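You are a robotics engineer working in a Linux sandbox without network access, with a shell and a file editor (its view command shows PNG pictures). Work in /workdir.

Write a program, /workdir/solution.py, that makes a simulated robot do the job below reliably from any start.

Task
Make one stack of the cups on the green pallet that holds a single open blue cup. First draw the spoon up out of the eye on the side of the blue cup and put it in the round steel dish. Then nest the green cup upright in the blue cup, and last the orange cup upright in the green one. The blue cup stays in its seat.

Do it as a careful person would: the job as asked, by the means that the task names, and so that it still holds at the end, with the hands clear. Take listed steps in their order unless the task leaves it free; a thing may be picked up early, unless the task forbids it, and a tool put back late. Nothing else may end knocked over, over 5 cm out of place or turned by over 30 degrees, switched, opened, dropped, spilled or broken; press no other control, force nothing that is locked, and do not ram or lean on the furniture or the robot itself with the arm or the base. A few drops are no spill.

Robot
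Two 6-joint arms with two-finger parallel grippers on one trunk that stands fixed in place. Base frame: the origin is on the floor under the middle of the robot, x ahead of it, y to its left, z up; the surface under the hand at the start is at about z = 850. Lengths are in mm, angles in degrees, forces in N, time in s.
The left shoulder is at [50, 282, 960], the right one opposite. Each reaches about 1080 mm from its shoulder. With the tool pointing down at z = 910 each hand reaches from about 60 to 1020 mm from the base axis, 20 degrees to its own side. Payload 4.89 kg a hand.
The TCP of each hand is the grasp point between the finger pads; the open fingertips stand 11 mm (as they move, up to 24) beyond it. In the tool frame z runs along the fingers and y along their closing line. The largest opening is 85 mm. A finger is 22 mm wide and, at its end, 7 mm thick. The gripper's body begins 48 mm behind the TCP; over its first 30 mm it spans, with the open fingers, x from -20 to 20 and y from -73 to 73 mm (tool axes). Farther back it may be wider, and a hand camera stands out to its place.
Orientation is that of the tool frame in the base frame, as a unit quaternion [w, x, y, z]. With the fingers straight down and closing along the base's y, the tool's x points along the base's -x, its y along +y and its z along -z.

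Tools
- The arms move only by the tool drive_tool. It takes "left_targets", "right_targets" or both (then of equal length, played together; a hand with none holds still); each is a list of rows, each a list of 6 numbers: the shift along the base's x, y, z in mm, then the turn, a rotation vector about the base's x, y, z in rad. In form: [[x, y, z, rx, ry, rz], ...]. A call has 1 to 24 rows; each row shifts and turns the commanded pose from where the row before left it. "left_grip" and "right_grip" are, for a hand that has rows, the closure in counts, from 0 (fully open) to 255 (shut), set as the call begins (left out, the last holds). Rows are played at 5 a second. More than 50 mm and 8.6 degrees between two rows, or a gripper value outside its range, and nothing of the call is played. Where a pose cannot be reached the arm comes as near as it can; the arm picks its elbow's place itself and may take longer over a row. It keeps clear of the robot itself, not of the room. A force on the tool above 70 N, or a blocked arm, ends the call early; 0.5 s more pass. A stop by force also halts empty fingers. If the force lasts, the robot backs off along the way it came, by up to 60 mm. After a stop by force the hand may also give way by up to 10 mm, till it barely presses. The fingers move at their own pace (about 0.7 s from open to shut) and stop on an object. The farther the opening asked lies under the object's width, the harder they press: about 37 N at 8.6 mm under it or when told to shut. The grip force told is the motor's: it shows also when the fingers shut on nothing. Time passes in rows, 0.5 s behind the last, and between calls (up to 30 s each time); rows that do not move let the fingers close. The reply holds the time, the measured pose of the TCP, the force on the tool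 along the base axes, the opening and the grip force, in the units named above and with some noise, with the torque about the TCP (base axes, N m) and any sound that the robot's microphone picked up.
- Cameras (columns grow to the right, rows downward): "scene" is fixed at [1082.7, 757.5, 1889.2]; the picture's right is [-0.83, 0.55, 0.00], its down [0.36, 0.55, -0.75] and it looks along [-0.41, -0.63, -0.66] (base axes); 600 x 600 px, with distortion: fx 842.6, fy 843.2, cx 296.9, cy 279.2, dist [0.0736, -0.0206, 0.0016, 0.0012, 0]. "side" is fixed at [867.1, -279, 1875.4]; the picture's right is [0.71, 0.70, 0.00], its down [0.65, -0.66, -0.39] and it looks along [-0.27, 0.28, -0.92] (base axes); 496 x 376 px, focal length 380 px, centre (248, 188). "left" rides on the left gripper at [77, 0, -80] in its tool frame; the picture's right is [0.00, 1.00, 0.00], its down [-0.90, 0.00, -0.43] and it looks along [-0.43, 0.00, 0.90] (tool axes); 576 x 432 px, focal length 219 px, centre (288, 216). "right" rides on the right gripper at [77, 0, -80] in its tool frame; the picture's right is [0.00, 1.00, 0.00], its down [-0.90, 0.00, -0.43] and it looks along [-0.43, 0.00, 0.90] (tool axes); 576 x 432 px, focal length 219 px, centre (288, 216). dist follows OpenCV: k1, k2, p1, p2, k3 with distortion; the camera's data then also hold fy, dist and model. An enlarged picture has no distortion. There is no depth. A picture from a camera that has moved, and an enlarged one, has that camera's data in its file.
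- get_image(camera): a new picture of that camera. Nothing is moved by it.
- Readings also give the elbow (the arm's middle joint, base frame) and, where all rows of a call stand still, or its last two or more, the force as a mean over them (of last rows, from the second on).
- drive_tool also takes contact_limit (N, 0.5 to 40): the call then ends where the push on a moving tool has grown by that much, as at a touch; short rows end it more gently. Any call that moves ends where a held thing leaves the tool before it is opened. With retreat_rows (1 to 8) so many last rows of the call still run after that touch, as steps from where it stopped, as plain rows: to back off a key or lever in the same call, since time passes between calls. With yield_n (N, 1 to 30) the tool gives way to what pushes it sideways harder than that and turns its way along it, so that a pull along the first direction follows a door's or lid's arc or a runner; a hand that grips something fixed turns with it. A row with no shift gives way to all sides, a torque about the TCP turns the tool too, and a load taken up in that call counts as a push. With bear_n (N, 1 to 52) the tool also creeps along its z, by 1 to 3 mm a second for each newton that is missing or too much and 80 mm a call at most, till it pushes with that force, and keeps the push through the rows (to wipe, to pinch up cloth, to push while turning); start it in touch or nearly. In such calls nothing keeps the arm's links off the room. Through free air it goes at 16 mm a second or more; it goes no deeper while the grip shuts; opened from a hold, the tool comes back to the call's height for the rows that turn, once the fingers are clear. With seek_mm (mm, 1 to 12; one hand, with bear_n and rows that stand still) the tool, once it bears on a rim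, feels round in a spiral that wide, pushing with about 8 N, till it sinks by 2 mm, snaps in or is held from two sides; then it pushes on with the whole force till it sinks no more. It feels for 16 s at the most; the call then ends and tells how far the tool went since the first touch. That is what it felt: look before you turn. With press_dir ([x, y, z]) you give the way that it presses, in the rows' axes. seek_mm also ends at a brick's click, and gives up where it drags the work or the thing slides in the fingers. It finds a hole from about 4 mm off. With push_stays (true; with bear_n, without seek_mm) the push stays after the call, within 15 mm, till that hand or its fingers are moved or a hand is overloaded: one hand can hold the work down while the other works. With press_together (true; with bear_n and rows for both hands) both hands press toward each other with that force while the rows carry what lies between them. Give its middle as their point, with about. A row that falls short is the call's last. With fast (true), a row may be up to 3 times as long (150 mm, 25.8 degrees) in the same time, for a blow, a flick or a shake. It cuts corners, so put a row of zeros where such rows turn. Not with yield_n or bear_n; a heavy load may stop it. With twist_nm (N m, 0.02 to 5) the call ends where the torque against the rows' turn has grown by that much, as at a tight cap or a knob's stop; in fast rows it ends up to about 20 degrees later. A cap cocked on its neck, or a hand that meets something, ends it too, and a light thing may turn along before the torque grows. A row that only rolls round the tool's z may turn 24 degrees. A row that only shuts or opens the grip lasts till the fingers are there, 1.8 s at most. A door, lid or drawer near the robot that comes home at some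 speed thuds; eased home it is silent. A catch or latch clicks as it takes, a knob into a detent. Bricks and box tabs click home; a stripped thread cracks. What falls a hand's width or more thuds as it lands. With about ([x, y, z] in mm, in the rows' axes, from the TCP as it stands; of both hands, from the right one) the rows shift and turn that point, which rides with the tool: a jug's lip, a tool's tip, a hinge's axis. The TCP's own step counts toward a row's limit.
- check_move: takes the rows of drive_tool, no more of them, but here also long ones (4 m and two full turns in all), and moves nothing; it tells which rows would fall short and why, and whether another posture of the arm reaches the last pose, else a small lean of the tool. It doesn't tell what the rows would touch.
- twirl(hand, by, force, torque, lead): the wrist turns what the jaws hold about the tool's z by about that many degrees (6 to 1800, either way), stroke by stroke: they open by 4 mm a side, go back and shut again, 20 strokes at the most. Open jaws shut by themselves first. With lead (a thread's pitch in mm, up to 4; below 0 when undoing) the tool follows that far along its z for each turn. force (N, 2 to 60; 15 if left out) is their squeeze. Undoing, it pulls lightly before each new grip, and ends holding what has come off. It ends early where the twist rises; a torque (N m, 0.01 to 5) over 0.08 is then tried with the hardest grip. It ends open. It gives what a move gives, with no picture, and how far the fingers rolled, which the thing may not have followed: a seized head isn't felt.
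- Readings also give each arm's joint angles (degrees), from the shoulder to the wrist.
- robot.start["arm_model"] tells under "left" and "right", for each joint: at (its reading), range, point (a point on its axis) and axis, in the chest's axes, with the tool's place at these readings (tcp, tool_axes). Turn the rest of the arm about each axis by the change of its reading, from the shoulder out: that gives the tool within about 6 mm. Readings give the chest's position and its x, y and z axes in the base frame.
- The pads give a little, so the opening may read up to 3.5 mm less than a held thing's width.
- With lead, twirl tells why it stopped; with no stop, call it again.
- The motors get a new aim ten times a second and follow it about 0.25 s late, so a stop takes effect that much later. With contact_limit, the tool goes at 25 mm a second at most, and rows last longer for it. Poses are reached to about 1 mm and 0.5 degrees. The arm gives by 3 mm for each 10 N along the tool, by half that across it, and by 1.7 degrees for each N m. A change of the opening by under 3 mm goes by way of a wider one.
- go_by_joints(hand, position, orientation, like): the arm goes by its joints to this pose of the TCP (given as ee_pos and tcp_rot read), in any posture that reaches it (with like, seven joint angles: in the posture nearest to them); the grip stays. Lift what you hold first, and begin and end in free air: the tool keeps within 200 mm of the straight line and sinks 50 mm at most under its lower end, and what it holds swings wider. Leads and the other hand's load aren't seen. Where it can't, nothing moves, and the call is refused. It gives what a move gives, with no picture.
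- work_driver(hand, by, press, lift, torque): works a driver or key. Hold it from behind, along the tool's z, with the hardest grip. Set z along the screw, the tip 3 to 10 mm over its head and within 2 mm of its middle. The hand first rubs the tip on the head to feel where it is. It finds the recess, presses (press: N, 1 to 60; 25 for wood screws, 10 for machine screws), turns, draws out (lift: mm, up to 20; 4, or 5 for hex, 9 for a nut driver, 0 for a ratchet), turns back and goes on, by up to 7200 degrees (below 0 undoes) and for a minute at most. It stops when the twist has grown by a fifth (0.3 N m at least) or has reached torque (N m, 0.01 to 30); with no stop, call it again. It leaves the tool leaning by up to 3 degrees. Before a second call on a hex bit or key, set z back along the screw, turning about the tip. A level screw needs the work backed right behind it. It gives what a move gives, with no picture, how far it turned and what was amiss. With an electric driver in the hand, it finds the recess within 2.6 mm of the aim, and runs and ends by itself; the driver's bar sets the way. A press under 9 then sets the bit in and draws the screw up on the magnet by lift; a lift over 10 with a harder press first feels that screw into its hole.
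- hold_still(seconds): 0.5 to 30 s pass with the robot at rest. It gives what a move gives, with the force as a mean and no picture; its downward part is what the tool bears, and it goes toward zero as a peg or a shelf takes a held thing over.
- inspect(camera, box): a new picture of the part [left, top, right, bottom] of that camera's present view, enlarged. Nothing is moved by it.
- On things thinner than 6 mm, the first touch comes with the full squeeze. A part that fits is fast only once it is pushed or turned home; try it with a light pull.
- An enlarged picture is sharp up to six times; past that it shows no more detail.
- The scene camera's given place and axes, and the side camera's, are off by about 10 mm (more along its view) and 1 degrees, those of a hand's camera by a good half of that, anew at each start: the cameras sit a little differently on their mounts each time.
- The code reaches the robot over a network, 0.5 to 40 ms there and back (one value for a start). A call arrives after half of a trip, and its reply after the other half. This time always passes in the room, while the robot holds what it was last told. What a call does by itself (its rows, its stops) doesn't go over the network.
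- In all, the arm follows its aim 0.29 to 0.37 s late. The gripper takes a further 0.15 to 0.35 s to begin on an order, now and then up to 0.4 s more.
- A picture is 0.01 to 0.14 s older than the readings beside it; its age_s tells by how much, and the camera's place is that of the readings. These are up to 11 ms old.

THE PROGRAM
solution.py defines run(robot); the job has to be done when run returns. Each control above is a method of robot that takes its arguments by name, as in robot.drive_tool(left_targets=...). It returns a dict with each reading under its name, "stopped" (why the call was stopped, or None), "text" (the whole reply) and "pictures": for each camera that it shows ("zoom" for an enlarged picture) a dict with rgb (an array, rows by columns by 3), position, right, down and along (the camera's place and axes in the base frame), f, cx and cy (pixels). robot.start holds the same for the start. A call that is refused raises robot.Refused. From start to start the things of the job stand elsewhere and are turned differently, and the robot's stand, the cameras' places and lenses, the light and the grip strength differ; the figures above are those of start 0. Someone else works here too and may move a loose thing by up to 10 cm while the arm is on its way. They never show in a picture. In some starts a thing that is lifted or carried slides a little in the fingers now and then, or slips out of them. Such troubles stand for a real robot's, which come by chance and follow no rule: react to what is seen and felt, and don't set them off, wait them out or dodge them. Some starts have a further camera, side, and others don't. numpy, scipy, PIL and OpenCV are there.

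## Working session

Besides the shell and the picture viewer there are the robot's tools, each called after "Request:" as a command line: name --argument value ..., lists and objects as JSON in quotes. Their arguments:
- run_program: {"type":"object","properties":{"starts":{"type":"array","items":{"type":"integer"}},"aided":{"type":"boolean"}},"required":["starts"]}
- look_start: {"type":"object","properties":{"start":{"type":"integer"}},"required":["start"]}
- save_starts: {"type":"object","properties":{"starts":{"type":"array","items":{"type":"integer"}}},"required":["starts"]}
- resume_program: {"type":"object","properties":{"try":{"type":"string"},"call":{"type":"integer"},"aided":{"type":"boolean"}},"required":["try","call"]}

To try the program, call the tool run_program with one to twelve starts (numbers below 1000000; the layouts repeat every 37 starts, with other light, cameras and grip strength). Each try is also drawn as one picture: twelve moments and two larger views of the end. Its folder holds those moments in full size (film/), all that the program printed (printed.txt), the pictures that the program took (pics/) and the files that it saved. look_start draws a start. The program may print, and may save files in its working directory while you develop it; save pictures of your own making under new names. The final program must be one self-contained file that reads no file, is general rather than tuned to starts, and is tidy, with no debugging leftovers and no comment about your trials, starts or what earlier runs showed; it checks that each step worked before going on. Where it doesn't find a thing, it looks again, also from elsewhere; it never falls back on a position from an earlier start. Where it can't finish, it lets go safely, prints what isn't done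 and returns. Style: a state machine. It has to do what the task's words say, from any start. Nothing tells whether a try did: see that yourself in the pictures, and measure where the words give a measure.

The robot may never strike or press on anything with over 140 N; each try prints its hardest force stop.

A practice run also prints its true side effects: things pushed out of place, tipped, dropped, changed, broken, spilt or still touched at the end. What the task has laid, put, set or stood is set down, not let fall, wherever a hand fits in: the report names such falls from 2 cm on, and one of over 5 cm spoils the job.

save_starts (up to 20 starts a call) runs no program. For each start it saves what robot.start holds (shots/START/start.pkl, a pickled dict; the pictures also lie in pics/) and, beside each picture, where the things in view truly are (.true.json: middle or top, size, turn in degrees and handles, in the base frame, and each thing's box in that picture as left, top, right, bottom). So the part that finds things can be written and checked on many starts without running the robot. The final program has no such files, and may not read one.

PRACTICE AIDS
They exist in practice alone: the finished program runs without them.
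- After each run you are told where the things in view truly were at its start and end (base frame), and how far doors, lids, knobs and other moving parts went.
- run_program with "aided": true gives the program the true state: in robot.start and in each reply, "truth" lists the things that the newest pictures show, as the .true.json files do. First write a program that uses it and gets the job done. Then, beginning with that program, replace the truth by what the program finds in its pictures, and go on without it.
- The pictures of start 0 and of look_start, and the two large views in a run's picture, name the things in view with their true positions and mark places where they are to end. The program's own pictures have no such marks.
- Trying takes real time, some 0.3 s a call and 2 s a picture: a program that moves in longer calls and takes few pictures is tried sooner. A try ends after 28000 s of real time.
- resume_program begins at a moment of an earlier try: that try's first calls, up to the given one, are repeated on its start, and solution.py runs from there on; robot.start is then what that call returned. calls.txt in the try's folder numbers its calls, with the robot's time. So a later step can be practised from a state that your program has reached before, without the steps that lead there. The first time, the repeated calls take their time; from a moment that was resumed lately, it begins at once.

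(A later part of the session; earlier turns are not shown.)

```bash
cd /workdir && ls runs | tail -12 && wc -l src/*.py && cat src/e_job.py
```

```text
043_start34
043_start35
043_start36
044_start282
045_start23
045_start262
045_start270
045_start282
045_start288
045_start29
045_start32
045_start36
  194 src/a_base.py
   49 src/b_picture.py
  336 src/c_see.py
   45 src/collect1.py
  242 src/d_motion.py
  632 src/e_job.py
   80 src/z_dev.py
 1578 total
# ---------------------------------------------------------------- grips

class HeldCup:
    """A cup in the hand: its rim and axis in the tool frame, and the opening that lets it go."""

    headroom = 35.0

    def __init__(self, pose, rim, axis, release):
        self.rim, self.axis, self.release = (rim - pose[0]) @ pose[1], axis @ pose[1], release
        self.spheres = [(*(self.rim - depth * self.axis), radius) for depth, radius in ((25, 48), (50, 38), (70, 32))]

    def cup(self, pose):
        return pose[0] + pose[1] @ self.rim, pose[1] @ self.axis

    def pose(self, bottom, side, lean=0.0):
        """The tool pose that has the cup's bottom here, with the hand on this side and the cup leaning toward it."""
        axis = skyward(side, 90 - lean)
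        rotation = frame(axis, heading(side)) @ frame(self.axis, -WRIST_BEHIND_TCP * UP - self.rim).T
        return bottom + CUP_HEIGHT * axis - rotation @ self.rim, rotation

    def resting_poses(self, spot, side):
        """Tool poses, with costs, that stand the cup on a spot, or lay it there if it is held by its bottom end."""
        if self.axis[2] > 0.3:
            return [(self.pose(spot + (BOTTOM_RADIUS + 2) * UP, side, -79), 0)]
        return [(self.pose(spot, side, -lean), 5 * lean) for lean in (0, 6, 12)]


class HeldSpoon:
    """The spoon in the hand: points along it, and the tool pose that lays it at the origin."""

    headroom = 90.0
    release = 42.0

    def __init__(self, pose, points, laying):
        self.spheres = [(*((point - pose[0]) @ pose[1]), 12) for point in points]
        self.laying = laying

    def pose(self, floor, side):
        """The tool pose that lays the spoon's middle here, turned to this side."""
        return floor + turn(UP, side) @ self.laying[0], turn(UP, side) @ self.laying[1]

    def resting_poses(self, spot, side):
        return [(self.pose(spot, side), 0)]


def pinch_pose(rim, axis, azimuth, camera_side, slant):
    """One finger inside the cup and one outside, both flat on its wall. Slanting them along the wall gains reach."""
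    outward = frame(axis, heading(azimuth))[:, 0]
    along = camera_side * np.cross(axis, outward)
    down = -(axis * cos(WALL_TAPER) + outward * sin(WALL_TAPER))
    z = down * cos(slant) + along * sin(slant)
    tips = (PINCH_DEPTH - FINGER_WIDTH / 2 * sin(slant)) * down + PINCH_DEPTH / 2 * sin(slant) / cos(slant) * along
    return rim + 39.2 * outward + tips - FINGERTIP * z, frame(z, along)


def body_pose(rim, axis, depth, slant, roll):
    """The fingers across a fallen cup, slanting from its axis, with the camera on the side of its mouth."""
    above = turn(axis, roll) @ frame(axis, UP + (1e-3, 0, 0))[:, 0]
    z = -(axis * cos(slant) + above * sin(slant))
    return rim - depth * axis - 6 * z, frame(z, axis)


def bowl_pose(widest, azimuth, slant, lean=0.0):
    """The pads on the two edges of the spoon's bowl, with the hand slanting toward an azimuth and leaning across it."""
    rotation = turn(heading(azimuth), lean) @ frame(-skyward(azimuth, 90 - slant), heading(azimuth))
    return widest + rotation @ (3.0, 0.0, 14 - FINGERTIP), rotation


def fingertip_pose(point, azimuth, lean=0.0):
    """The lowest part of the fingertips at a point, with the hand leaning toward this azimuth."""
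    rotation = frame(-skyward(azimuth, 90 - lean), heading(azimuth))
    return point - rotation @ (FINGER_WIDTH / 2 * np.sign(lean), 0.0, FINGERTIP), rotation


# ---------------------------------------------------------------- the job

Plan = namedtuple("Plan", "cost arm poses opening choice")


class Job:
    """The state machine. Each state is the method of its name and returns the next state."""

    def __init__(self, robot):
        self.robot = robot
        self.arms = [Arm(robot, "left"), Arm(robot, "right")]
        self.arm = None
        self.held = None
        self.room = Room()
        self.places = {}
        self.doubted = []
        self.tried = []
        self.troubles = Counter()
        self.bare = np.zeros((0, 3))
        self.depth_range = None
        self.seat = None
        self.spoon = None
        self.spoon_last_at = None
        self.spoon_laid = False
        self.cup = None
        self.nested = 0

    def run(self):
        state = State.SURVEY
        for _ in range(MOST_STEPS):
            state = self.attempt(getattr(self, state.name.lower()))
            if state is State.DONE or max(self.troubles.values(), default=0) > MOST_REPEATS:
                break
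        self.attempt(self.unload)
        for arm in sorted(self.arms, key=lambda arm: arm is not self.arm):
            self.attempt(self.rest, arm)
        left = ["the spoon is not in the dish"] * (not self.spoon_laid)
        left += [f"the {colour} cup is not nested" for colour in STACK_ORDER[self.nested:]]
        print(f"Not done: {'; '.join(left)}." if left else "Done: the spoon is in the dish and the cups are stacked.")

    def attempt(self, step, *arguments):
        try:
            return step(*arguments)
        except (Trouble, self.robot.Refused) as trouble:
            print(f"{step.__name__}: {trouble}")
            self.troubles[str(trouble)] += 1
            return getattr(trouble, "then", State.RECOVER)

    def recover(self):
        self.unload()
        return State.SURVEY

    # ------------------------------------------------------------ shared steps

    @property
    def colour(self):
        """The colour of the cup whose turn it is."""
        return STACK_ORDER[self.nested]

    @property
    def top(self):
        """The middle of the stack's highest rim."""
        return self.places["blue"]

    def note(self, name, point):
        """Remember where the top of a thing is."""
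        self.places[name] = point
        height = point[2] - self.room.table + 28 * (name == "blue" and not self.spoon_laid)
        self.room.put(name, point, DISH_RADIUS + 2 if name == "dish" else EYE_REACH, height)

    def confirm(self, name, condition, complaint):
        """Require that a thing is seen as it should be. If it is not, later surveys prefer other places for it."""
        if not condition:
            self.doubted.append((name, self.places[name]))
            raise Trouble(complaint)

    def rest(self, arm):
        place = np.multiply(REST_PLACE, (1, arm.side, 1))
        if arm.name not in self.room.things:
            require(self.room.travel(arm, [(place, TOOL_DOWN)], WIDE_OPEN), f"the {arm.name} arm cannot get clear")
            self.room.put(arm.name, place, 100, 800)

    def use(self, arm, calibrate=True):
        """Work with this arm from now on, while the other one rests."""
        for other in self.arms:
            if other is not arm:
                self.rest(other)
        self.arm = arm
        self.room.remove(arm.name)
        if calibrate and not arm.calibrated:
            self.calibrate()

    def look(self, target, toward, distance, radius, roll=None):
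        require(self.room.face(self.arm, target, toward, distance, roll), "there is no free place to look from")
        return self.arm.close_up(target, radius)

    def calibrate(self):
        """Find how the hand's camera sits on its mount, from five views of the stack's rim."""
        inward, rim, sightings = bearing(self.arm.base - self.top), self.top, []
        for azimuth, elevation, distance, roll in CALIBRATION_VIEWS:
            picture = self.look(rim, skyward(inward + azimuth, elevation), distance, 85, roll)
            share, seen, _, pixels = find_mouth(picture, rim, 40, np.arange(-24, 25, 6), hinges=LEVEL_AXES)
            if share > 0.7:
                rim = seen
                sightings.append((picture, pixels))
        self.confirm("blue", len(sightings) >= 4, "the rim of the stack is not seen from enough sides")
        mount, rim, error = fit_mount(sightings, rim)
        require(error < 0.25, "the views of the stack do not agree")
        self.arm.mount, self.arm.calibrated = mount, True
        if self.seat is None:
            self.seat = rim
            self.room.table = rim[2] - CUP_HEIGHT - SEAT_HEIGHT
            self.note("blue", rim)

    def plan(self, arm, poses, opening, ignore, cost, choice):
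        """A way to do a step. It costs more with the other arm, or where a grasp has been tried before."""
        cost += self.room.cost(arm, poses, opening, ignore) + 100 * (arm is not self.arm)
        if self.held is None:
            cost += 200 * sum(length(poses[1][0] - position) < 15 and turn_size(poses[1][1], rotation) < 12
                              for position, rotation in self.tried)
        return Plan(cost, arm, poses, opening, choice)

    def begin(self, plans, complaint, then=State.RECOVER):
        """Go to the first pose of the cheapest plan that the arm can carry out, and return that plan."""
        for plan in sorted((plan for plan in plans if np.isfinite(plan.cost)), key=lambda plan: plan.cost)[:30]:
            self.use(plan.arm)
            opening, load = (None, self.held.spheres) if self.held else (plan.opening, ())
            if self.room.travel(plan.arm, plan.poses, opening, load):
                self.tried += [] if self.held else [plan.poses[1]]
                return plan
        raise Trouble(complaint, then)

    def check_load(self):
        require(self.held is None or self.arm.gripping, "the load has slipped out of the fingers")

    def feel_toward(self, pose, force):
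        """Move slowly until the pose is reached or something is touched. Returns the distance that is left."""
        if self.arm.move(pose, 5, contact_limit=force) and self.arm.distance_to(pose) > 1.5:
            self.arm.move(pose, 5, contact_limit=force)
        self.check_load()
        return self.arm.distance_to(pose)

    def close_on(self, what, arrived, opening, widths, then):
        """Close the fingers if they have arrived. Back off unless they stop between these widths."""
        before = self.arm.opening
        if arrived:
            self.arm.grip(opening)
        if not self.arm.gripping or not widths[0] < self.arm.opening < widths[1]:
            self.let_go(before, 55)
            raise Trouble(f"the fingers did not close on {what}", then)

    def close_on_bowl(self, arrived):
        self.close_on("the spoon's bowl", arrived, BOWL_WIDTH - 4, (BOWL_WIDTH - 2.5, BOWL_WIDTH + 3), State.FIND_SPOON)

    def lift(self, held):
        """Lift what the fingers have gripped, and ease it away from what stands beside it."""
        self.held = held
        position, rotation = self.arm.pose
        sideways = np.vstack([np.zeros(3), 15 * heading(np.arange(0, 360, 30))])
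        spheres = self.arm.spheres(position + sideways + 15 * UP, rotation[None], self.arm.opening, held.spheres)
        room = np.minimum(self.room.clearance(spheres, ["table"]), 10) - 0.1 * length(sideways)
        self.arm.shift(sideways[room.argmax()] + 28 * UP, 7, rest=0)
        self.check_load()

    def let_go(self, opening, distance):
        self.held = None
        self.arm.grip(opening)
        self.arm.move(backed_off(self.arm.pose, distance), 10)

    def unload(self):
        """Set down what the hand may still hold, on a free place or else right below, and open the fingers."""
        if self.held and self.arm.gripping:
            self.attempt(self.set_down)
        if isinstance(self.held, HeldSpoon):
            self.spoon_last_at = self.arm.pose[0]
        if self.held:
            if self.arm.gripping:
                self.arm.shift((self.room.table + 25 - self.arm.pose[0][2]) * UP, 5, contact_limit=4)
            self.let_go(self.held.release, 50)

    def set_down(self):
        """Put the load on a free part of the table, to be taken again in another way or by the other arm."""
        arm, held, near = self.arm, self.held, self.depth_range[0]
        spots = self.bare[(self.bare[:, 0] > near + 30) & (self.bare[:, 0] < self.top[0] - 60)]
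        spots = at_height(spots, self.room.table)
        gaps = self.room.clearance(np.column_stack([spots, np.full(len(spots), EYE_REACH)])[:, None], ["table"])
        costs = (3 * np.maximum(90 - gaps, 0) + 0.3 * length(flat(spots - arm.pose[0])) + 0.4 * np.abs(spots[:, 1])
                 + np.maximum(near + 120 - spots[:, 0], 0))
        best = [index for index in np.argsort(costs) if gaps[index] > 20][:20]
        plans = []
        for index, side in product(best, range(0, 360, 15)):
            for pose, cost in held.resting_poses(spots[index], side):
                cost += costs[index] + 0.3 * turn_size(pose[1], arm.pose[1])
                poses = [raised(pose, held.headroom), pose, backed_off(pose, 70)]
                plans.append(self.plan(arm, poses, held.release, [], cost, spots[index]))
        _, _, (_, pose, _), _, spot = self.begin(plans, "there is no free place to set the load down")
        self.feel_toward(raised(pose, -12), 3)
        self.let_go(held.release, 70)
        if isinstance(held, HeldSpoon):
            self.spoon_last_at = spot
            return State.FIND_SPOON
        rim, axis = held.cup(pose)
        self.note(self.colour, at_height(rim - 40 * axis, self.room.table + CUP_HEIGHT))
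        return State.FIND_CUP

    # ------------------------------------------------------------ looking over the table

    def survey(self):
        wanted = {"blue", "dish", *STACK_ORDER[self.nested:]}
        pictures = []
        for sweep in SWEEPS:
            for arm in sorted(self.arms, key=lambda arm: arm is not self.arm):
                self.use(arm, calibrate=False)
                for eye, target in np.multiply(sweep, (1, arm.side, 1)):
                    rotation = frame(target - eye, -UP) @ frame(line_of_sight(), np.eye(3)[0]).T
                    if self.room.travel(arm, [(eye - rotation @ CAMERA_PLACE, rotation)], WIDE_OPEN):
                        pictures.append(arm.picture())
            self.map_room(pictures)
            if wanted <= set(self.places):
                break
        require("blue" in self.places, "no open blue cup is seen on a pallet")
        return State.CHECK_STACK if self.spoon_laid else State.FIND_SPOON

    def map_room(self, close):
        table = self.room.table
        pictures = close + [Picture(self.robot.get_image(camera=name)["pictures"][name])
                            for name in ("scene", "side") if name in self.robot.start["pictures"]]
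        close = close or pictures
        for name in ("blue",) * (self.seat is None) + ("dish",) + STACK_ORDER[self.nested:]:
            self.places.pop(name, None)
            self.room.remove(name)
            if name == "dish":
                spots = ring_spots(pictures, at_height(WORK_MIDDLE, table + DISH_HEIGHT), 640, DISH_RADIUS - 1.5)
< truncated lines 329-402 >
...ise * along, grasp[1]) for rise in (90, 130)]
            cost = 2.5 * abs(slant - 35) + 2.5 * abs(lean) + self.dish_cost(arm, held)
            plans.append(self.plan(arm, poses, 44, ["blue"], cost, lean))
        _, arm, (_, grasp, _, _), _, lean = self.begin(plans, "no arm can take hold of the spoon")
        self.close_on_bowl(self.feel_toward(grasp, 5) < 4)
        score, swing = handle_swing(arm.close_up(widest - 50 * UP, 60), widest, azimuth)
        held, along = self.standing_spoon(grasp, lean, swing if score > 0.4 else lean / 2)
        drawn = arm.move((grasp[0] + 90 * along, grasp[1]), 7)
        if arm.gripping and (not drawn or self.blue_cup_lifted()):
            self.feel_toward(grasp, 3)
            self.let_go(held.release, 45)
            raise Trouble("the spoon did not come up out of the eye", State.FIND_SPOON)
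        self.held = held
        self.check_load()
        return State.LAY_SPOON

    def standing_spoon(self, grasp, lean, swing):
        """The spoon as a leaning hand holds it when its handle has swung by an angle, and the way to draw it."""
        widest, azimuth = self.spoon
        along = turn(heading(azimuth), swing) @ skyward(azimuth, 90 - HANDLE_SLOPE)
        laying = bowl_pose(34 * heading(0) + 18 * UP, 180 + lean - swing, -28)
        return HeldSpoon(grasp, [widest - reach * along for reach in (25, 50, 80)], laying), along

    def blue_cup_lifted(self):
        picture = self.arm.close_up(self.top + 12 * UP, 75)
        share, rim, _, _ = find_mouth(picture, self.top, 25, range(-6, 37, 6), hinges=LEVEL_AXES)
        return share > 0.35 and rim[2] > self.top[2] + 7

    def dish_cost(self, arm, held):
        """Roughly how hard it is for an arm to bring the spoon, held in this way, to the dish."""
        return min(arm.strain(*held.pose(self.places["dish"] + 60 * UP, np.arange(0, 360, 15))).min(), 300)

    def fetch_spoon(self):
        """Pick the spoon up by the edges of its bowl, from the table or from where it hangs out of the dish."""
        middle, azimuth = self.spoon
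        bowl, ignore, plans = middle - SPOON_MIDDLE * heading(azimuth), [], []
        if length(flat(bowl - self.places["dish"])) < 55:
            bowl, ignore = bowl + DISH_FLOOR * UP, ["dish"]
        points = bowl - np.outer((81, 53, 23), heading(azimuth)) + 8 * UP
        for arm, back, aside in product(self.arms, (0, 180), (0, 9, -9, 18, -18)):
            grasp = fingertip_pose(bowl, azimuth + back + aside)
            held = HeldSpoon(grasp, points, fingertip_pose(-SPOON_MIDDLE * heading(0) + 2 * UP, back + aside))
            plan = self.plan(arm, [raised(grasp, 55), grasp], 40, ignore, 6 * abs(aside), held)
            if plan.cost < 350:
                plans.append(plan._replace(cost=plan.cost + self.dish_cost(arm, held)))
        _, arm, (_, grasp), _, held = self.begin(plans, "the hand has no room at the spoon's bowl", State.DRAG_SPOON)
        down = self.feel_toward(raised(grasp, -6), 4) < 9 + 8 * bool(ignore)
        arm.shift(2 * UP, 5)
        self.close_on_bowl(down)
        self.lift(held)
        return State.LAY_SPOON

    def drag_spoon(self):
        """Press the shut fingers on the lying spoon's handle and slide it to where there is more room."""
        middle, azimuth = self.spoon
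        plans = []
        for shift in 70 * heading(azimuth + np.array([0, 25, -25, 180, 155, -155])):
            bowl = middle - SPOON_MIDDLE * heading(azimuth) + shift
            crowding = max(90 - self.room.clearance(np.append(bowl, 0)[None], ["table"]), 0)
            cost = 4 * crowding + length(flat(bowl - WORK_MIDDLE))
            for arm, side, lean in product(self.arms, range(0, 360, 30), (0, 25)):
                press = fingertip_pose(middle - 25 * heading(azimuth), side, lean)
                poses = [backed_off(press, 55), press, (press[0] + shift, press[1])]
                plans.append(self.plan(arm, poses, 0, [], cost, shift))
        _, arm, (_, press, _), _, shift = self.begin(plans, "no arm can reach the spoon where it lies")
        if self.feel_toward(backed_off(press, -6), 4) < 16:
            arm.shift(shift, 5, bear_n=6, press_dir=[0, 0, -1])
        arm.move(backed_off(arm.pose, 55), 10)
        return State.FIND_SPOON

    def lay_spoon(self):
        arm, blocked = self.arm, []
        for _ in range(6):
            dish, plans = self.places["dish"], []
            for side in range(0, 360, 15):
                pose = self.held.pose(dish + (DISH_FLOOR - DISH_HEIGHT) * UP, side)
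                cost = 0.3 * turn_size(pose[1], arm.pose[1]) + sum(300 * max(cos(side - at), 0) for at in blocked)
                poses = [raised(pose, self.held.headroom), pose, backed_off(pose, 60)]
                plans.append(self.plan(arm, poses, 45, ["dish"], cost, side))
            _, _, (above, pose, _), _, side = self.begin(plans, "the hand has no room at the dish", State.SET_DOWN)
            if length(find_dish(arm.close_up(dish, 190), dish)[1] - dish) > 8:
                clear_view = above[0] + 50 * UP - 130 * unit(flat(above[1][:, 0])), above[1]
                self.room.travel(arm, [clear_view], load=self.held.spheres)
                self.measure_dish(arm.close_up(dish, 190))
            elif self.feel_toward(raised(pose, -3), 5) < 22:
                self.spoon_last_at = dish
                self.let_go(self.held.release, 60)
                require(self.spoon_in_dish(), "the spoon is not seen in the dish")
                return State.CHECK_STACK
            else:
                blocked.append(side)
                arm.move(above, 10)
        raise Trouble("the spoon cannot be lowered into the dish")

    # ------------------------------------------------------------ the cups

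    def check_stack(self):
        """Count the nested cups by the height of the stack's rim. A cup that sticks askew is taken again."""
        self.use(min(self.arms, key=lambda arm: (not arm.calibrated, arm is not self.arm)))
        inward = bearing(self.arm.base - self.top)
        for toward in (skyward(inward, 68), skyward(inward + 70, 60), skyward(inward - 70, 60)):
            picture = self.look(self.top + 12 * UP, toward, 210, 100)
            guess = at_height(self.top, self.seat[2])
            share, rim, axis, _ = find_mouth(picture, guess, 50, range(-6, 100, 6), hinges=LEVEL_AXES)
            if share > 0.7:
                break
        require(share > 0.7, "the top of the stack is not seen")
        count = int(np.clip(round((rim[2] - self.seat[2]) / NEST_PITCH), 0, len(STACK_ORDER)))
        seated = abs(rim[2] - self.seat[2] - count * NEST_PITCH) < 6 and angle_between(axis, UP) < 6
        if not seated or count > self.nested + 1:
            require(rim[2] > self.top[2] + PINCH_DEPTH and self.nested < len(STACK_ORDER), "the stack stands askew")
            self.cup = rim, axis
            return State.PINCH_CUP
        self.nested = count
        self.note("blue", at_height(rim, self.seat[2] + count * NEST_PITCH))
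        for colour in STACK_ORDER[:count]:
            self.room.remove(colour)
        return State.DONE if count == len(STACK_ORDER) else State.FIND_CUP

    def find_cup(self):
        """Measure the next cup's place and axis by its colour, from two sides."""
        colour, table = self.colour, self.room.table
        require(colour in self.places, f"the {colour} cup is not seen")
        place = self.places[colour]
        self.use(min(self.arms, key=lambda arm: self.carry_cost(arm, place) - 40 * (arm is self.arm)))
        middle = at_height(place, table + 38)
        inward = bearing(self.arm.base - middle)
        spread = np.interp(length(flat(self.arm.base - middle)), (400, 750), (100, 45))
        pictures, misses = [], 0
        for toward in skyward(inward + spread * np.array([1, -1, 1.6, -1.6, 0, 2.2, -2.2]), 45):
            new = all(angle_between(toward, picture.position - middle) > 40 for picture in pictures)
            if new and self.room.face(self.arm, middle + 15 * UP, toward, 280, within=17):
                spots = [spot for spot in cup_spots([self.arm.picture()], colour, table, 0.06)
                         if length(spot - middle) < 170]
                misses += not spots
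                if spots:
                    middle = spots[0]
                    pictures.append(self.arm.close_up(middle + 10 * UP, 105))
            if len(pictures) == 2 or misses == 3:
                break
        self.confirm(colour, len(pictures) == 2, f"the {colour} cup is not seen from two sides")
        self.cup = cup_pose(pictures, colour, middle, table)
        self.confirm(colour, self.cup is not None, f"what is seen does not have the shape of the {colour} cup")
        rim, axis = self.cup
        if angle_between(axis, UP) < 30:
            self.note(colour, rim)
            return State.PINCH_CUP
        self.note(colour, at_height(rim - 40 * axis, rim[2] + max(RIM_RADIUS, -CUP_HEIGHT * axis[2])))
        return State.RAISE_CUP

    def carry_cost(self, arm, rim):
        """Roughly how hard it is for an arm to take a cup from here to the stack."""
        take = arm.strain(*raised(pinch_pose(rim, UP, bearing(arm.base - rim), 1, 0), 50))
        return min(take, 2000) + min(self.ways_to_pinch(arm))[0] + length(arm.base - rim) / 20

    def ways_to_pinch(self, arm):
        """Yields how hard nesting would be, the wrist's roll there, and the camera's side and slant of the pinch."""
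        for camera_side, slant in product((1, -1), PINCH_SLANTS):
            held = HeldCup(pinch_pose(self.top, UP, 0, camera_side, slant), self.top, UP, 20)
            path = self.nest_path(held, bearing(arm.base - self.top), 0)
            cost = min(arm.strain(*stacked(path)).max(), 1000) + slant / 2
            yield cost, arm.posture(*path[0])[3], (camera_side, slant)

    def pinch_cup(self):
        """Take the standing cup by its wall, away from its eye."""
        arm, colour = self.arm, self.colour
        rim, axis = self.cup
        moved = f"the {colour} cup is not as it was seen"
        picture = self.look(rim, axis, 200, 90)
        share, rim, _, _ = find_mouth(picture, rim, 25, (-5, 0, 5), axis)
        require(share > 0.6, moved, State.FIND_CUP)
        azimuths = np.arange(0, 360, 2.0)
        eye = azimuths[eye_fit(picture, rim, azimuths).argmax()]
        plans = []
        for azimuth, (cost, roll, way) in product(eye + np.arange(55, 306, 10), self.ways_to_pinch(arm)):
            pinch = pinch_pose(rim, axis, azimuth, *way)
            cost += abs(arm.posture(*pinch)[3] - roll) / 4
            plans.append(self.plan(arm, [backed_off(pinch, 70), pinch], 26, [colour], cost, (azimuth, *way)))
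        plan = self.begin(plans, f"the hand cannot pinch the {colour} cup")
        for distance in (42, 0):
            share, seen, _, _ = find_mouth(arm.close_up(rim, 75), rim, 15, (-4, 0, 4), axis)
            if share < 0.45 or length(seen - rim) > 5:
                arm.move(backed_off(arm.pose, 30), 15)
                raise Trouble(moved, State.FIND_CUP)
            pinch = pinch_pose(seen, axis, *plan.choice)
            short = self.feel_toward(backed_off(pinch, distance), 4)
        self.close_on(f"the wall of the {colour} cup", short < 8, 0, (2, 12), State.FIND_CUP)
        self.room.remove(colour)
        self.lift(HeldCup(pinch, seen, axis, 20))
        return State.NEST_CUP

    def raise_cup(self):
        """Take the fallen cup round its body: from above if it lies, aslant over its bottom if it is upside down."""
        colour, (rim, axis) = self.colour, self.cup
        if angle_between(axis, UP) < 135:
            grips = [(depth, slant, roll, (depth - 58) + 3 * (slant - 67) + abs(roll))
                     for depth, slant, roll in product((58, 68), (67, 75), (0, 15, -15, 30, -30))]
        else:
            grips = [(68, 130, roll, 0) for roll in range(0, 360, 20)]
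        plans = []
        for arm, (depth, slant, roll, cost) in product(self.arms, grips):
            grasp = body_pose(rim, axis, depth, slant, roll)
            plans.append(self.plan(arm, [backed_off(grasp, 70), grasp], WIDE_OPEN, [colour], cost, None))
        _, arm, (_, grasp), _, _ = self.begin(plans, f"no arm can take hold of the fallen {colour} cup")
        middle = rim - BAND_MIDDLE * axis
        overlap = Silhouette(arm.close_up(middle, 85), colour, middle).overlap(rim, axis)
        require(overlap > 0.3, f"the {colour} cup is not as it was seen", State.FIND_CUP)
        self.close_on(f"the body of the {colour} cup", self.feel_toward(grasp, 4) < 10, 52, (56, 76), State.FIND_CUP)
        self.room.remove(colour)
        self.lift(HeldCup(arm.pose, rim, axis, WIDE_OPEN))
        return State.SET_DOWN

    def nest_path(self, held, side, lean):
        """Tool poses that take a held cup from over the stack down to where the fingers near the stack's rim."""
        fingers = (held.rim - FINGERTIP * UP) @ held.axis + FINGER_WIDTH / 2 * abs(held.axis[0])
        deepest = CUP_HEIGHT - max(NEST_PITCH - 1, fingers + 2)
        return [held.pose(self.top - depth * UP, side, lean * np.clip((32 - depth) / 44, 0, 1))
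                for depth in np.linspace(-14 - 28 * sin(lean), deepest, 18)]

    def nest_cup(self):
        arm = self.arm
        inward = bearing(arm.base - self.top)
        for _ in range(6):
            plans = [self.plan(arm, self.nest_path(self.held, inward + aside, lean), self.held.release, ["blue"],
                               abs(aside) / 4 + lean, (inward + aside, lean))
                     for aside, lean in product((0, 25, -25, 50, -50, 80, -80), (0, 8, 16))]
            plan = self.begin(plans, "the hand cannot bring the cup into the stack", State.SET_DOWN)
            if self.measure_hold() > 5:
                continue
            poses = self.nest_path(self.held, *plan.choice)
            if arm.follow(poses[:10], contact_limit=4, rest=0):
                arm.follow(poses[10:], contact_limit=4)
            self.check_load()
            if arm.distance_to(poses[-1]) < 17:
                self.let_go(self.held.release, 45)
                self.room.put("blue", self.top, EYE_REACH, self.top[2] + NEST_PITCH - self.room.table)
                return State.CHECK_STACK
            arm.follow([pose for pose in poses[:0:-1] if pose[0][2] > arm.pose[0][2]] + poses[:1])
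        raise Trouble("the cup does not go down into the stack", State.SET_DOWN)

    def measure_hold(self):
        """See how the cup sits in the fingers. Returns how far its rim or bottom has shifted."""
        rim, axis = self.held.cup(self.arm.pose)
        share, seen, seen_axis = find_pinched_cup(self.arm.close_up(rim, 70), rim, axis, self.arm.pose[1][:, 1])
        if share < 0.45:
            return 0.0
        self.held = HeldCup(self.arm.pose, seen, seen_axis, self.held.release)
        return max(length(seen - rim), length(seen - rim - CUP_HEIGHT * (seen_axis - axis)))


def run(robot):
    Job(robot).run()
```

```bash
cd /workdir && sed -n 325,405p src/e_job.py
```

```text
    def find_spoon(self):
        require("dish" in self.places, "the steel dish is not seen")
        between = (self.top + self.places["dish"]) / 2
        self.use(min(self.arms, key=lambda arm: length(arm.base - between) - 120 * arm.calibrated))
        if self.spoon_last_at is not None and self.spoon_in_dish():
            return State.CHECK_STACK
        if self.spoon_in_eye():
            return State.DRAW_SPOON
        centre = at_height(self.top if self.spoon_last_at is None else self.spoon_last_at, self.room.table + 4)
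        for shift in sorted(product((0, -220, 220, -440), (0, -220, 220), (0,)), key=length):
            place = centre + shift
            if place[0] < self.depth_range[1] and self.room.face(self.arm, place, UP, 360):
                score, middle, _ = find_lying_spoon(self.arm.picture(), place, 170)
                if score > 0.35 and middle[0] < self.depth_range[1] and self.room.face(self.arm, middle, UP, 230):
                    score, middle, azimuth = find_lying_spoon(self.arm.close_up(middle, 85), middle, 25)
                    if score > 0.55:
                        self.spoon_last_at = middle
                        self.spoon = at_height(middle, self.room.table), azimuth
                        return State.FETCH_SPOON
        raise Trouble("the spoon is not seen")

    def spoon_in_eye(self):
        picture = self.look(self.top, UP, 200, 85)
        share, rim, _, _ = find_mouth(picture, self.top, 40, (-4, 0, 4))
        require(share > 0.6, "the rim of the blue cup is not seen")
        self.note("blue", at_height(rim, self.top[2]))
        azimuths = np.arange(0, 360, 1.5)
        places = self.top + BOWL_FROM_AXIS * heading(azimuths) + BOWL_ABOVE_RIM * UP
        best = np.argmax(eye_fit(picture, self.top, azimuths) + bowl_fit(picture, places, azimuths, 0.8))
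        azimuth = azimuths[best]
        picture = self.look(places[best], skyward(azimuth, 35), 170, 50)
        shifts = np.mgrid[-7:7:0.4, -6:9:0.4].reshape(2, -1).T
        places = places[best] + shifts @ np.array([heading(azimuth + 90), UP])
        scores = bowl_fit(picture, places, azimuth, 0.5)
        self.spoon = places[scores.argmax()], azimuth
        return scores.max() > 0.35

    def spoon_in_dish(self):
        self.measure_dish(self.look(self.places["dish"], UP, 280, 190))
        floor = self.places["dish"] + (DISH_FLOOR + 4 - DISH_HEIGHT) * UP
        self.spoon_laid = find_lying_spoon(self.arm.close_up(floor, 130), floor, 52)[0] > 0.4
        return self.spoon_laid

    def measure_dish(self, picture):
        score, centre = find_dish(picture, self.places["dish"])
        self.confirm("dish", score > 0.45, "the dish is not where it was")
        self.note("dish", centre)

    def draw_spoon(self):
        """Take the standing spoon by the edges of its bowl and draw it out along its handle."""
        widest, azimuth = self.spoon
        self.measure_dish(self.look(self.places["dish"], UP, 280, 190))
        plans = []
        for arm, slant, lean in product(self.arms, (35, 25, 45, 15), (0, 10, -10, 20, -20, 28, -28)):
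            grasp = bowl_pose(widest, azimuth, slant, lean)
            held, along = self.standing_spoon(grasp, lean, 0)
            poses = [backed_off(grasp, 45), grasp] + [(grasp[0] + rise * along, grasp[1]) for rise in (90, 130)]
            cost = 2.5 * abs(slant - 35) + 2.5 * abs(lean) + self.dish_cost(arm, held)
            plans.append(self.plan(arm, poses, 44, ["blue"], cost, lean))
        _, arm, (_, grasp, _, _), _, lean = self.begin(plans, "no arm can take hold of the spoon")
        self.close_on_bowl(self.feel_toward(grasp, 5) < 4)
        score, swing = handle_swing(arm.close_up(widest - 50 * UP, 60), widest, azimuth)
        held, along = self.standing_spoon(grasp, lean, swing if score > 0.4 else lean / 2)
        drawn = arm.move((grasp[0] + 90 * along, grasp[1]), 7)
        if arm.gripping and (not drawn or self.blue_cup_lifted()):
            self.feel_toward(grasp, 3)
            self.let_go(held.release, 45)
            raise Trouble("the spoon did not come up out of the eye", State.FIND_SPOON)
        self.held = held
        self.check_load()
        return State.LAY_SPOON

    def standing_spoon(self, grasp, lean, swing):
        """The spoon as a leaning hand holds it when its handle has swung by an angle, and the way to draw it."""
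        widest, azimuth = self.spoon
        along = turn(heading(azimuth), swing) @ skyward(azimuth, 90 - HANDLE_SLOPE)
        laying = bowl_pose(34 * heading(0) + 18 * UP, 180 + lean - swing, -28)
        return HeldSpoon(grasp, [widest - reach * along for reach in (25, 50, 80)], laying), along

    def blue_cup_lifted(self):
        picture = self.arm.close_up(self.top + 12 * UP, 75)
```

```bash
cd /workdir && cat src/c_see.py
```

```text
# ---------------------------------------------------------------- colours

def colour_mask(picture, colour):
    """The pixels of a colour, after the picture has been balanced on its bright grey parts."""
    rgb = cv2.blur(picture.rgb.astype(np.float32), (2, 2), anchor=(0, 0)) / 255
    some = rgb[::4, ::4].reshape(-1, 3)
    grey = some[np.argsort(some.min(axis=1))[int(0.7 * len(some)):]]
    tint = np.median(grey / np.maximum(grey.mean(axis=1, keepdims=True), 0.01), axis=0)
    hue, saturation, value = cv2.split(cv2.cvtColor(rgb / np.clip(tint, 0.8, 1.2), cv2.COLOR_RGB2HSV))
    low, high, least = COLOURS[colour]
    mask = ((hue > low) & (hue < high) & (saturation > least) & (value > 0.08)).astype(np.uint8)
    return cv2.morphologyEx(mask, cv2.MORPH_OPEN, np.ones((3, 3), np.uint8))


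def work_area(height, step):
    x, y = np.meshgrid(np.arange(140.0, 1120, step), np.arange(-640.0, 640, step))
    return np.dstack([x, y, np.full(x.shape, height)])


def coverage(picture, colour, grid, blur):
    """For each grid point the share of its surroundings that has this colour in the picture."""
    mask = colour_mask(picture, colour).astype(np.float32)
    return gaussian_filter(picture.sample(mask, grid) * picture.shows(grid), blur / length(grid[0, 1] - grid[0, 0]))


def peaks(score, grid, least, apart=90):
    """The separate high places of a score map, highest first."""
    score, found = score.copy(), []
    while score.max() > least and len(found) < 3:
        found.append(grid[np.unravel_index(score.argmax(), score.shape)])
        score[length(grid - found[-1]) < apart] = 0
    return found


def cup_spots(pictures, colour, table, least=0.3):
    """Where the coloured part of a cup may be, whether it stands or lies."""
    grid = work_area(table + (70 if colour == "blue" else 38), 5)
    votes = sum(np.minimum(coverage(picture, colour, grid, 20), 0.5) for picture in pictures)
    if colour == "blue":
        votes *= sum(coverage(picture, "lime", grid, 50) for picture in pictures) > 0.2
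    return peaks(gaussian_filter(votes, 2), grid, least)


def pallet_cells(pictures, table):
    """Points that cover the pallets."""
    grid = work_area(table + 25, 5)
    seen = sum(picture.shows(grid) for picture in pictures)
    votes = sum(coverage(picture, "lime", grid, 12) > 0.2 for picture in pictures)
    return grid[::4, ::4][((votes > 0.55 * seen) & (seen > 1))[::4, ::4]]


# ---------------------------------------------------------------- outlines

def log_image(picture, blur):
    return cv2.GaussianBlur(np.log(picture.rgb.astype(np.float32) + 25), (0, 0), max(blur, 0.5))


def edge_field(image, faint):
    """Each pixel's edge as a complex number with twice the angle of its normal, of size up to 1."""
    rows, columns = np.gradient(image, axis=(0, 1))
    slope = columns + 1j * rows
    return np.mean(slope ** 2, axis=2) / (np.mean(np.abs(slope) ** 2, axis=2) + faint ** 2)


def outline_fit(picture, curves, blur):
    """How well curves in the room, each a row of points, lie on the picture's edges: 1 at best."""
    blur *= picture.pixels_per_mm(curves[0, 0])
    edges = edge_field(log_image(picture, blur), 0.025 / blur)
    middles = (curves[:, 1:] + curves[:, :-1]) / 2
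    found = picture.sample(np.dstack([edges.real, edges.imag]), middles) @ (1, 1j) * picture.shows(middles)
    along = np.diff(picture.project(curves) @ (1, 1j), axis=1)
    return -np.mean(np.real(found * np.exp(-2j * np.angle(along))), axis=1)


class Patch:
    """The edges of a picture, laid out on a plane."""

    def __init__(self, picture, centre, half, step, axes=np.eye(3), faint=0.02):
        line = np.arange(-round(half / step), round(half / step) + 1) * step
        self.grid = centre + line[None, :, None] * axes[:, 0] + line[:, None, None] * axes[:, 1]
        self.step = step
        image = picture.sample(log_image(picture, 0.5 * step * picture.pixels_per_mm(centre)), self.grid)
        edges = edge_field(cv2.GaussianBlur(image, (0, 0), 0.7), faint)
        self.edges = (edges * picture.shows(self.grid)).astype(np.complex64)

    def match(self, *curves):
        """How well curves, each a row of complex points in mm, fit when shifted to each grid point: 1 at best."""
        points = np.concatenate([(curve[1:] + curve[:-1]) / 2 for curve in curves]) / self.step
        along = np.concatenate([np.diff(curve) for curve in curves])
        half = int(np.abs(points).max()) + 2
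        kernel = np.zeros((2 * half + 1, 2 * half + 1), np.complex64)
        cells = np.round(points.imag).astype(int) + half, np.round(points.real).astype(int) + half
        np.add.at(kernel, cells, -along ** 2 / np.abs(along) / np.abs(along).sum())
        return sum(cv2.filter2D(part(self.edges).copy(), -1, part(kernel).copy(), borderType=cv2.BORDER_CONSTANT)
                   for part in (np.real, np.imag))

    def best(self, score, within):
        """The highest score not farther than this from the patch's middle, and its place."""
        middle = len(score) // 2
        score[length(self.grid - self.grid[middle, middle]) > within] = -1
        index = np.unravel_index(score.argmax(), score.shape)
        return score[index], self.grid[index]


def ring(radius):
    return radius * np.exp(1j * np.linspace(0, 2 * np.pi, 241))


def ring_spots(pictures, centre, half, radius):
    """Where a level ring at the centre's height shows in several pictures whose places are only roughly known."""
    score = 0
    for picture in pictures:
        patch = Patch(picture, centre, half, radius / 18, faint=0.05)
        score = score + cv2.dilate(np.maximum(patch.match(ring(radius)), 0) ** 2, np.ones((5, 5)))
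    return peaks(gaussian_filter(score, 1.5), patch.grid, 0.3)


def cup_tops(pictures, close, colour, table):
    """Where the top of a cup of this colour may be. Places at which the close pictures show a rim come first."""
    rims, others = [], []
    for spot in cup_spots(pictures, colour, table):
        spot = at_height(spot, table + CUP_HEIGHT + SEAT_HEIGHT * (colour == "blue"))
        near = [rim for rim in ring_spots(close, spot, 100, MOUTH_RADIUS + 1) if length(rim - spot) < 55]
        (rims if near else others).append(near[0] if near else spot)
    return rims + others


def bare_cells(pictures, table):
    """Points around which the table looks empty."""
    votes, seen = 0, 0
    for picture in pictures:
        patch = Patch(picture, at_height(WORK_MIDDLE, table), 480, 4.0, faint=0.05)
        shown = picture.shows(patch.grid)
        votes = votes + shown * (cv2.blur(np.abs(patch.edges), (21, 21)) < 0.03)
        seen = seen + shown
    return patch.grid[::10, ::10][(votes > 0.45 * seen)[::10, ::10]]


def find_dish(picture, guess, within=115):
    """The score and the middle of the best fit of the dish's rim."""
    patch = Patch(picture, guess, DISH_RADIUS + within + 5, 1.5, faint=0.03)
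    return patch.best(patch.match(ring(DISH_RADIUS)), within)


def mouth_edge(picture, rim, axis, width):
    """Pixels on the edge where the dark inside of a cup ends at its bright rim."""
    radii = MOUTH_RADIUS + np.arange(-width - 1, width + 1, 0.1)
    spokes = circle(np.zeros(3), axis, 1.0, 90)
    grid = rim + spokes[:, None] * radii[:, None]
    image = np.log(picture.rgb.astype(np.float32).mean(axis=2) + 10)
    strip = gaussian_filter1d(picture.sample(image, grid), 0.7, axis=0, mode="wrap")
    rise = gaussian_filter1d(strip, 3.5, axis=1, order=1)[:, 10:-10] * 10
    strong = np.maximum(0.4 * rise.max(axis=1, keepdims=True), 0.03)
    crest = (rise[:, 1:-1] > strong) & (rise[:, 1:-1] >= rise[:, :-2]) & (rise[:, 1:-1] >= rise[:, 2:])
    index = np.arange(len(grid)), crest.argmax(axis=1) + 11
    bright = strip[index] > np.median(strip[index]) - 0.7
    return picture.project(grid[index][crest.any(axis=1) & bright & picture.shows(grid[index])])


def mouth_misfit(picture, pixels, rim, axis=UP):
    return length(picture.on_plane(pixels, rim, axis) - rim) - MOUTH_RADIUS


def fit_mouth(picture, rim, axis, hinges):
    """Refine a cup's pose on its mouth, letting it tilt about these hinges.

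    Returns the share of the mouth that fits, the rim, the axis and the pixels.
    """
    sideways = np.cross(np.reshape(hinges, (-1, 3)), axis) / 57.3

    def misfit(x):
        return np.append(mouth_misfit(picture, pixels, rim + x[:3], unit(axis + x[3:] @ sideways)), x / 30)

    for width in (4.0, 2.5, 2.0):
        pixels = mouth_edge(picture, rim, axis, width)
        if len(pixels) < 20:
            return 0.0, rim, axis, pixels
        x = least_squares(misfit, np.zeros(3 + len(sideways)), loss="cauchy", f_scale=0.3).x
        rim, axis = rim + x[:3], unit(axis + x[3:] @ sideways)
    good = np.abs(mouth_misfit(picture, pixels, rim, axis)) < 0.7
    return good.sum() / 90, rim, axis, pixels[good]


def find_mouth(picture, guess, within, depths=(0,), axis=UP, hinges=()):
    """Search for an open cup near a guess, at several depths along its axis, and fit it."""
    patches = [Patch(picture, guess + depth * axis, RIM_RADIUS + within + 5, 1.0, plane_axes(axis)) for depth in depths]
    tries = [patch.best(patch.match(ring(MOUTH_RADIUS), ring(RIM_RADIUS)), within) for patch in patches]
    tries.sort(key=lambda found: -found[0])
    return max((fit_mouth(picture, rim, axis, hinges) for _, rim in tries[:3]), key=lambda fit: fit[0])


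def find_pinched_cup(picture, rim, axis, hinge):
    """Search for a cup that may have turned about a hinge. Returns the share that fits, the rim and the axis.

    Where the floor shows through the mouth, the mouth alone leaves the tilt in doubt, and the floor's edge tells it.
    """
    fits = [find_mouth(picture, rim, 16, range(-15, 6, 5), turn(hinge, tilt) @ axis, hinge) for tilt in (0, 10, -10)]
    share, rim, axis = by_mouth = max(fits, key=lambda fit: fit[0])[:3]
    if mouth_misfit(picture, picture.project(rim - FLOOR_DEPTH * axis), rim, axis) > 0:
        return by_mouth
    for _ in range(3):
        patch = Patch(picture, rim - FLOOR_DEPTH * axis, FLOOR_RADIUS + 25, 0.5, plane_axes(axis), faint=0.04)
        score, floor = patch.best(patch.match(ring(FLOOR_RADIUS)), 20)
        share, rim, axis, _ = fit_mouth(picture, rim, unit(rim - floor), ())
    return (share, rim, axis) if share > 0.45 and score > 0.3 else by_mouth


def fit_mount(sightings, rim):
    """The camera's mount and the rim's middle that explain one nearly upright cup in several pictures."""

    def misfit(x):
        errors = []
        for picture, pixels in sightings:
            picture.set_mount(x[:6])
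            errors.append(mouth_misfit(picture, pixels, x[6:9], unit(np.append(x[10:], 57.3))) - x[9])
        return np.concatenate(errors + [x[:3] / 20, x[3:6] / 2, x[9:] * (2, 1, 1)])

    result = least_squares(misfit, np.r_[np.zeros(6), rim, np.zeros(3)], loss="soft_l1", f_scale=0.3)
    return result.x[:6], result.x[6:9], np.median(np.abs(misfit(result.x)))


def polyline(corners, spacing=1.0):
    corners = np.array(corners)
    reach = np.append(0, np.cumsum(np.abs(np.diff(corners))))
    return np.interp(np.arange(0, reach[-1], spacing), reach, corners)


def mirrored(half):
    """A curve that is even about the real axis, from its one half."""
    return polyline(list(half) + list(np.conj(half))[::-1])


def eye_fit(picture, rim, azimuths):
    """How well the top of a cup's eye, with its slot, fits at these azimuths."""
    outward, sideways = heading(azimuths)[:, None], heading(azimuths + 90)[:, None]
    return np.mean([outline_fit(picture, rim - EYE_DEPTH * UP + curve.real[:, None] * outward
                                + curve.imag[:, None] * sideways, 0.6)
                    for curve in (mirrored(EYE_OUTLINE), mirrored(SLOT_OUTLINE))], axis=0)


def bowl_fit(picture, widest, azimuths, blur):
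    """How well the bowl of the standing spoon fits, given the middle of its widest part and where it faces."""
    curve = mirrored(BOWL_OUTLINE)
    sideways = heading(azimuths + 90)[..., None, :]
    return outline_fit(picture, widest[:, None] + curve.real[:, None] * UP + curve.imag[:, None] * sideways, blur)


def handle_swing(picture, widest, azimuth):
    """How well the standing spoon's handle is seen, and by what angle it has swung sideways about the bowl."""
    curve, swings = mirrored(NECK_AND_HANDLE[3:]), np.arange(-30, 30.5, 0.5)
    outline = curve.real[:, None] * skyward(azimuth, 90 - HANDLE_SLOPE) + curve.imag[:, None] * heading(azimuth + 90)
    scores = outline_fit(picture, widest + outline @ turn(heading(azimuth), -swings), 0.7)
    return scores.max(), swings[scores.argmax()]


def find_lying_spoon(picture, centre, within):
    """The score, the middle and the heading (toward the bowl) of the best fit of a spoon on a level surface."""
    bowl = mirrored(BOWL_OUTLINE) - SPOON_MIDDLE
    handle = mirrored(NECK_AND_HANDLE) - SPOON_MIDDLE

    def search(patch, angles, within):
        spins = np.exp(1j * np.radians(angles))
        scores = (np.minimum(patch.match(bowl * spin), patch.match(handle * spin)) for spin in spins)
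        fits = [(*patch.best(score, within), angle) for score, angle in zip(scores, angles)]
        return max(fits, key=lambda fit: fit[0])

    _, middle, angle = search(Patch(picture, centre, within + 60, 1.6, faint=0.04), np.arange(0, 360, 4), within)
    return search(Patch(picture, middle, 70, 0.8, faint=0.03), angle + np.arange(-4, 5), 6)


class Silhouette:
    """One colour in a scaled cutting of a picture, around a place where a cup may be."""

    def __init__(self, picture, colour, place):
        self.picture = picture
        self.scale = 0.6 / picture.pixels_per_mm(place)
        self.corner = picture.project(place) - 80 / self.scale
        mask = cv2.blur(colour_mask(picture, colour) * 255, (int(1 / self.scale) | 1,) * 2)
        mask = cv2.warpAffine(mask, self.scale * np.column_stack([np.eye(2), -self.corner]), (160, 160))
        self.mask = cv2.morphologyEx(mask, cv2.MORPH_CLOSE, np.ones((7, 7)))

    def overlap(self, rim, axis):
        """How well the coloured part of a cup in this pose would cover the colour: 1 at best."""
        spokes = circle(np.zeros(3), axis, 1.0, 16)
        depths = np.array([0, BAND_DEPTH, BAND_DEPTH, CUP_HEIGHT])[:, None, None]
        radii = np.array([RIM_RADIUS, BAND_RADIUS + 2, BAND_RADIUS, BOTTOM_RADIUS])[:, None, None]
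        rings = (self.picture.project(rim - depths * axis + radii * spokes) - self.corner) * self.scale
        rings = np.clip(rings * 16, -2e4, 2e4).astype(np.int32)
        shape = np.zeros_like(self.mask)
        cv2.fillConvexPoly(shape, cv2.convexHull(rings[2:].reshape(-1, 2)), 255, cv2.LINE_AA, 4)
        depth = (rim - self.picture.position) @ axis
        if not BAND_DEPTH < depth < CUP_HEIGHT:
            cover = rings[:2] if depth <= BAND_DEPTH else rings[3]
            cv2.fillConvexPoly(shape, cv2.convexHull(cover.reshape(-1, 2)), 0, cv2.LINE_AA, 4)
        return cv2.sumElems(cv2.min(shape, self.mask))[0] / (cv2.sumElems(cv2.max(shape, self.mask))[0] + 1)


def fit_cup(silhouettes, guess):
    """The overlap, rim and axis of the cup that explains its colour in pictures from several sides."""

    def cup(x, start):
        axis = unit(start + plane_axes(start)[:, :2] @ x[3:] / 57.3)
        return x[:3] + BAND_MIDDLE * axis, axis

    def misfit(x, start):
        return 1 - np.mean([silhouette.overlap(*cup(x, start)) for silhouette in silhouettes])

    def improve(x, start, size, rounds):
        simplex = x + size * np.vstack([np.zeros(5), np.diag([1, 1, 0.6, 1.5, 1.5])])
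        result = minimize(misfit, x, (start,), "Nelder-Mead", options={"initial_simplex": simplex, "maxfev": rounds})
        return result.fun, result.x, start

    middle = np.append(guess, (0, 0))
    starts = [UP, -UP] + list(heading(np.arange(0, 360, 45)) + np.tan(np.radians(WALL_TAPER)) * UP)
    fits = sorted((improve(middle, unit(start), 12, 90) for start in starts), key=lambda fit: fit[0])
    error, x, start = min((improve(x, start, 5, 250) for _, x, start in fits[:3]), key=lambda fit: fit[0])
    return (1 - error, *cup(x, start))


def cup_pose(pictures, colour, guess, table):
    """The rim and axis of the cup near a guess in two pictures, or None if what they show is no such cup."""
    silhouettes = [Silhouette(picture, colour, guess) for picture in pictures]

    def open_above(rim, axis):
        return (max(silhouette.overlap(rim, axis) for silhouette in silhouettes) > 0.4
                and all(find_mouth(picture, rim, 15, (-6, 0, 6), axis)[0] > 0.6 for picture in pictures))

    rim = find_mouth(pictures[-1], at_height(guess, table + CUP_HEIGHT), 55)[1]
    if open_above(rim, UP):
        return rim, UP
    overlap, rim, axis = fit_cup(silhouettes, guess)
    if angle_between(axis, UP) < 30:
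        return next(((rim, upright) for upright in (axis, UP) if open_above(rim, upright)), None)
    return (rim, axis) if overlap > 0.65 and (rim - BAND_MIDDLE * axis)[2] > table + 20 else None
```

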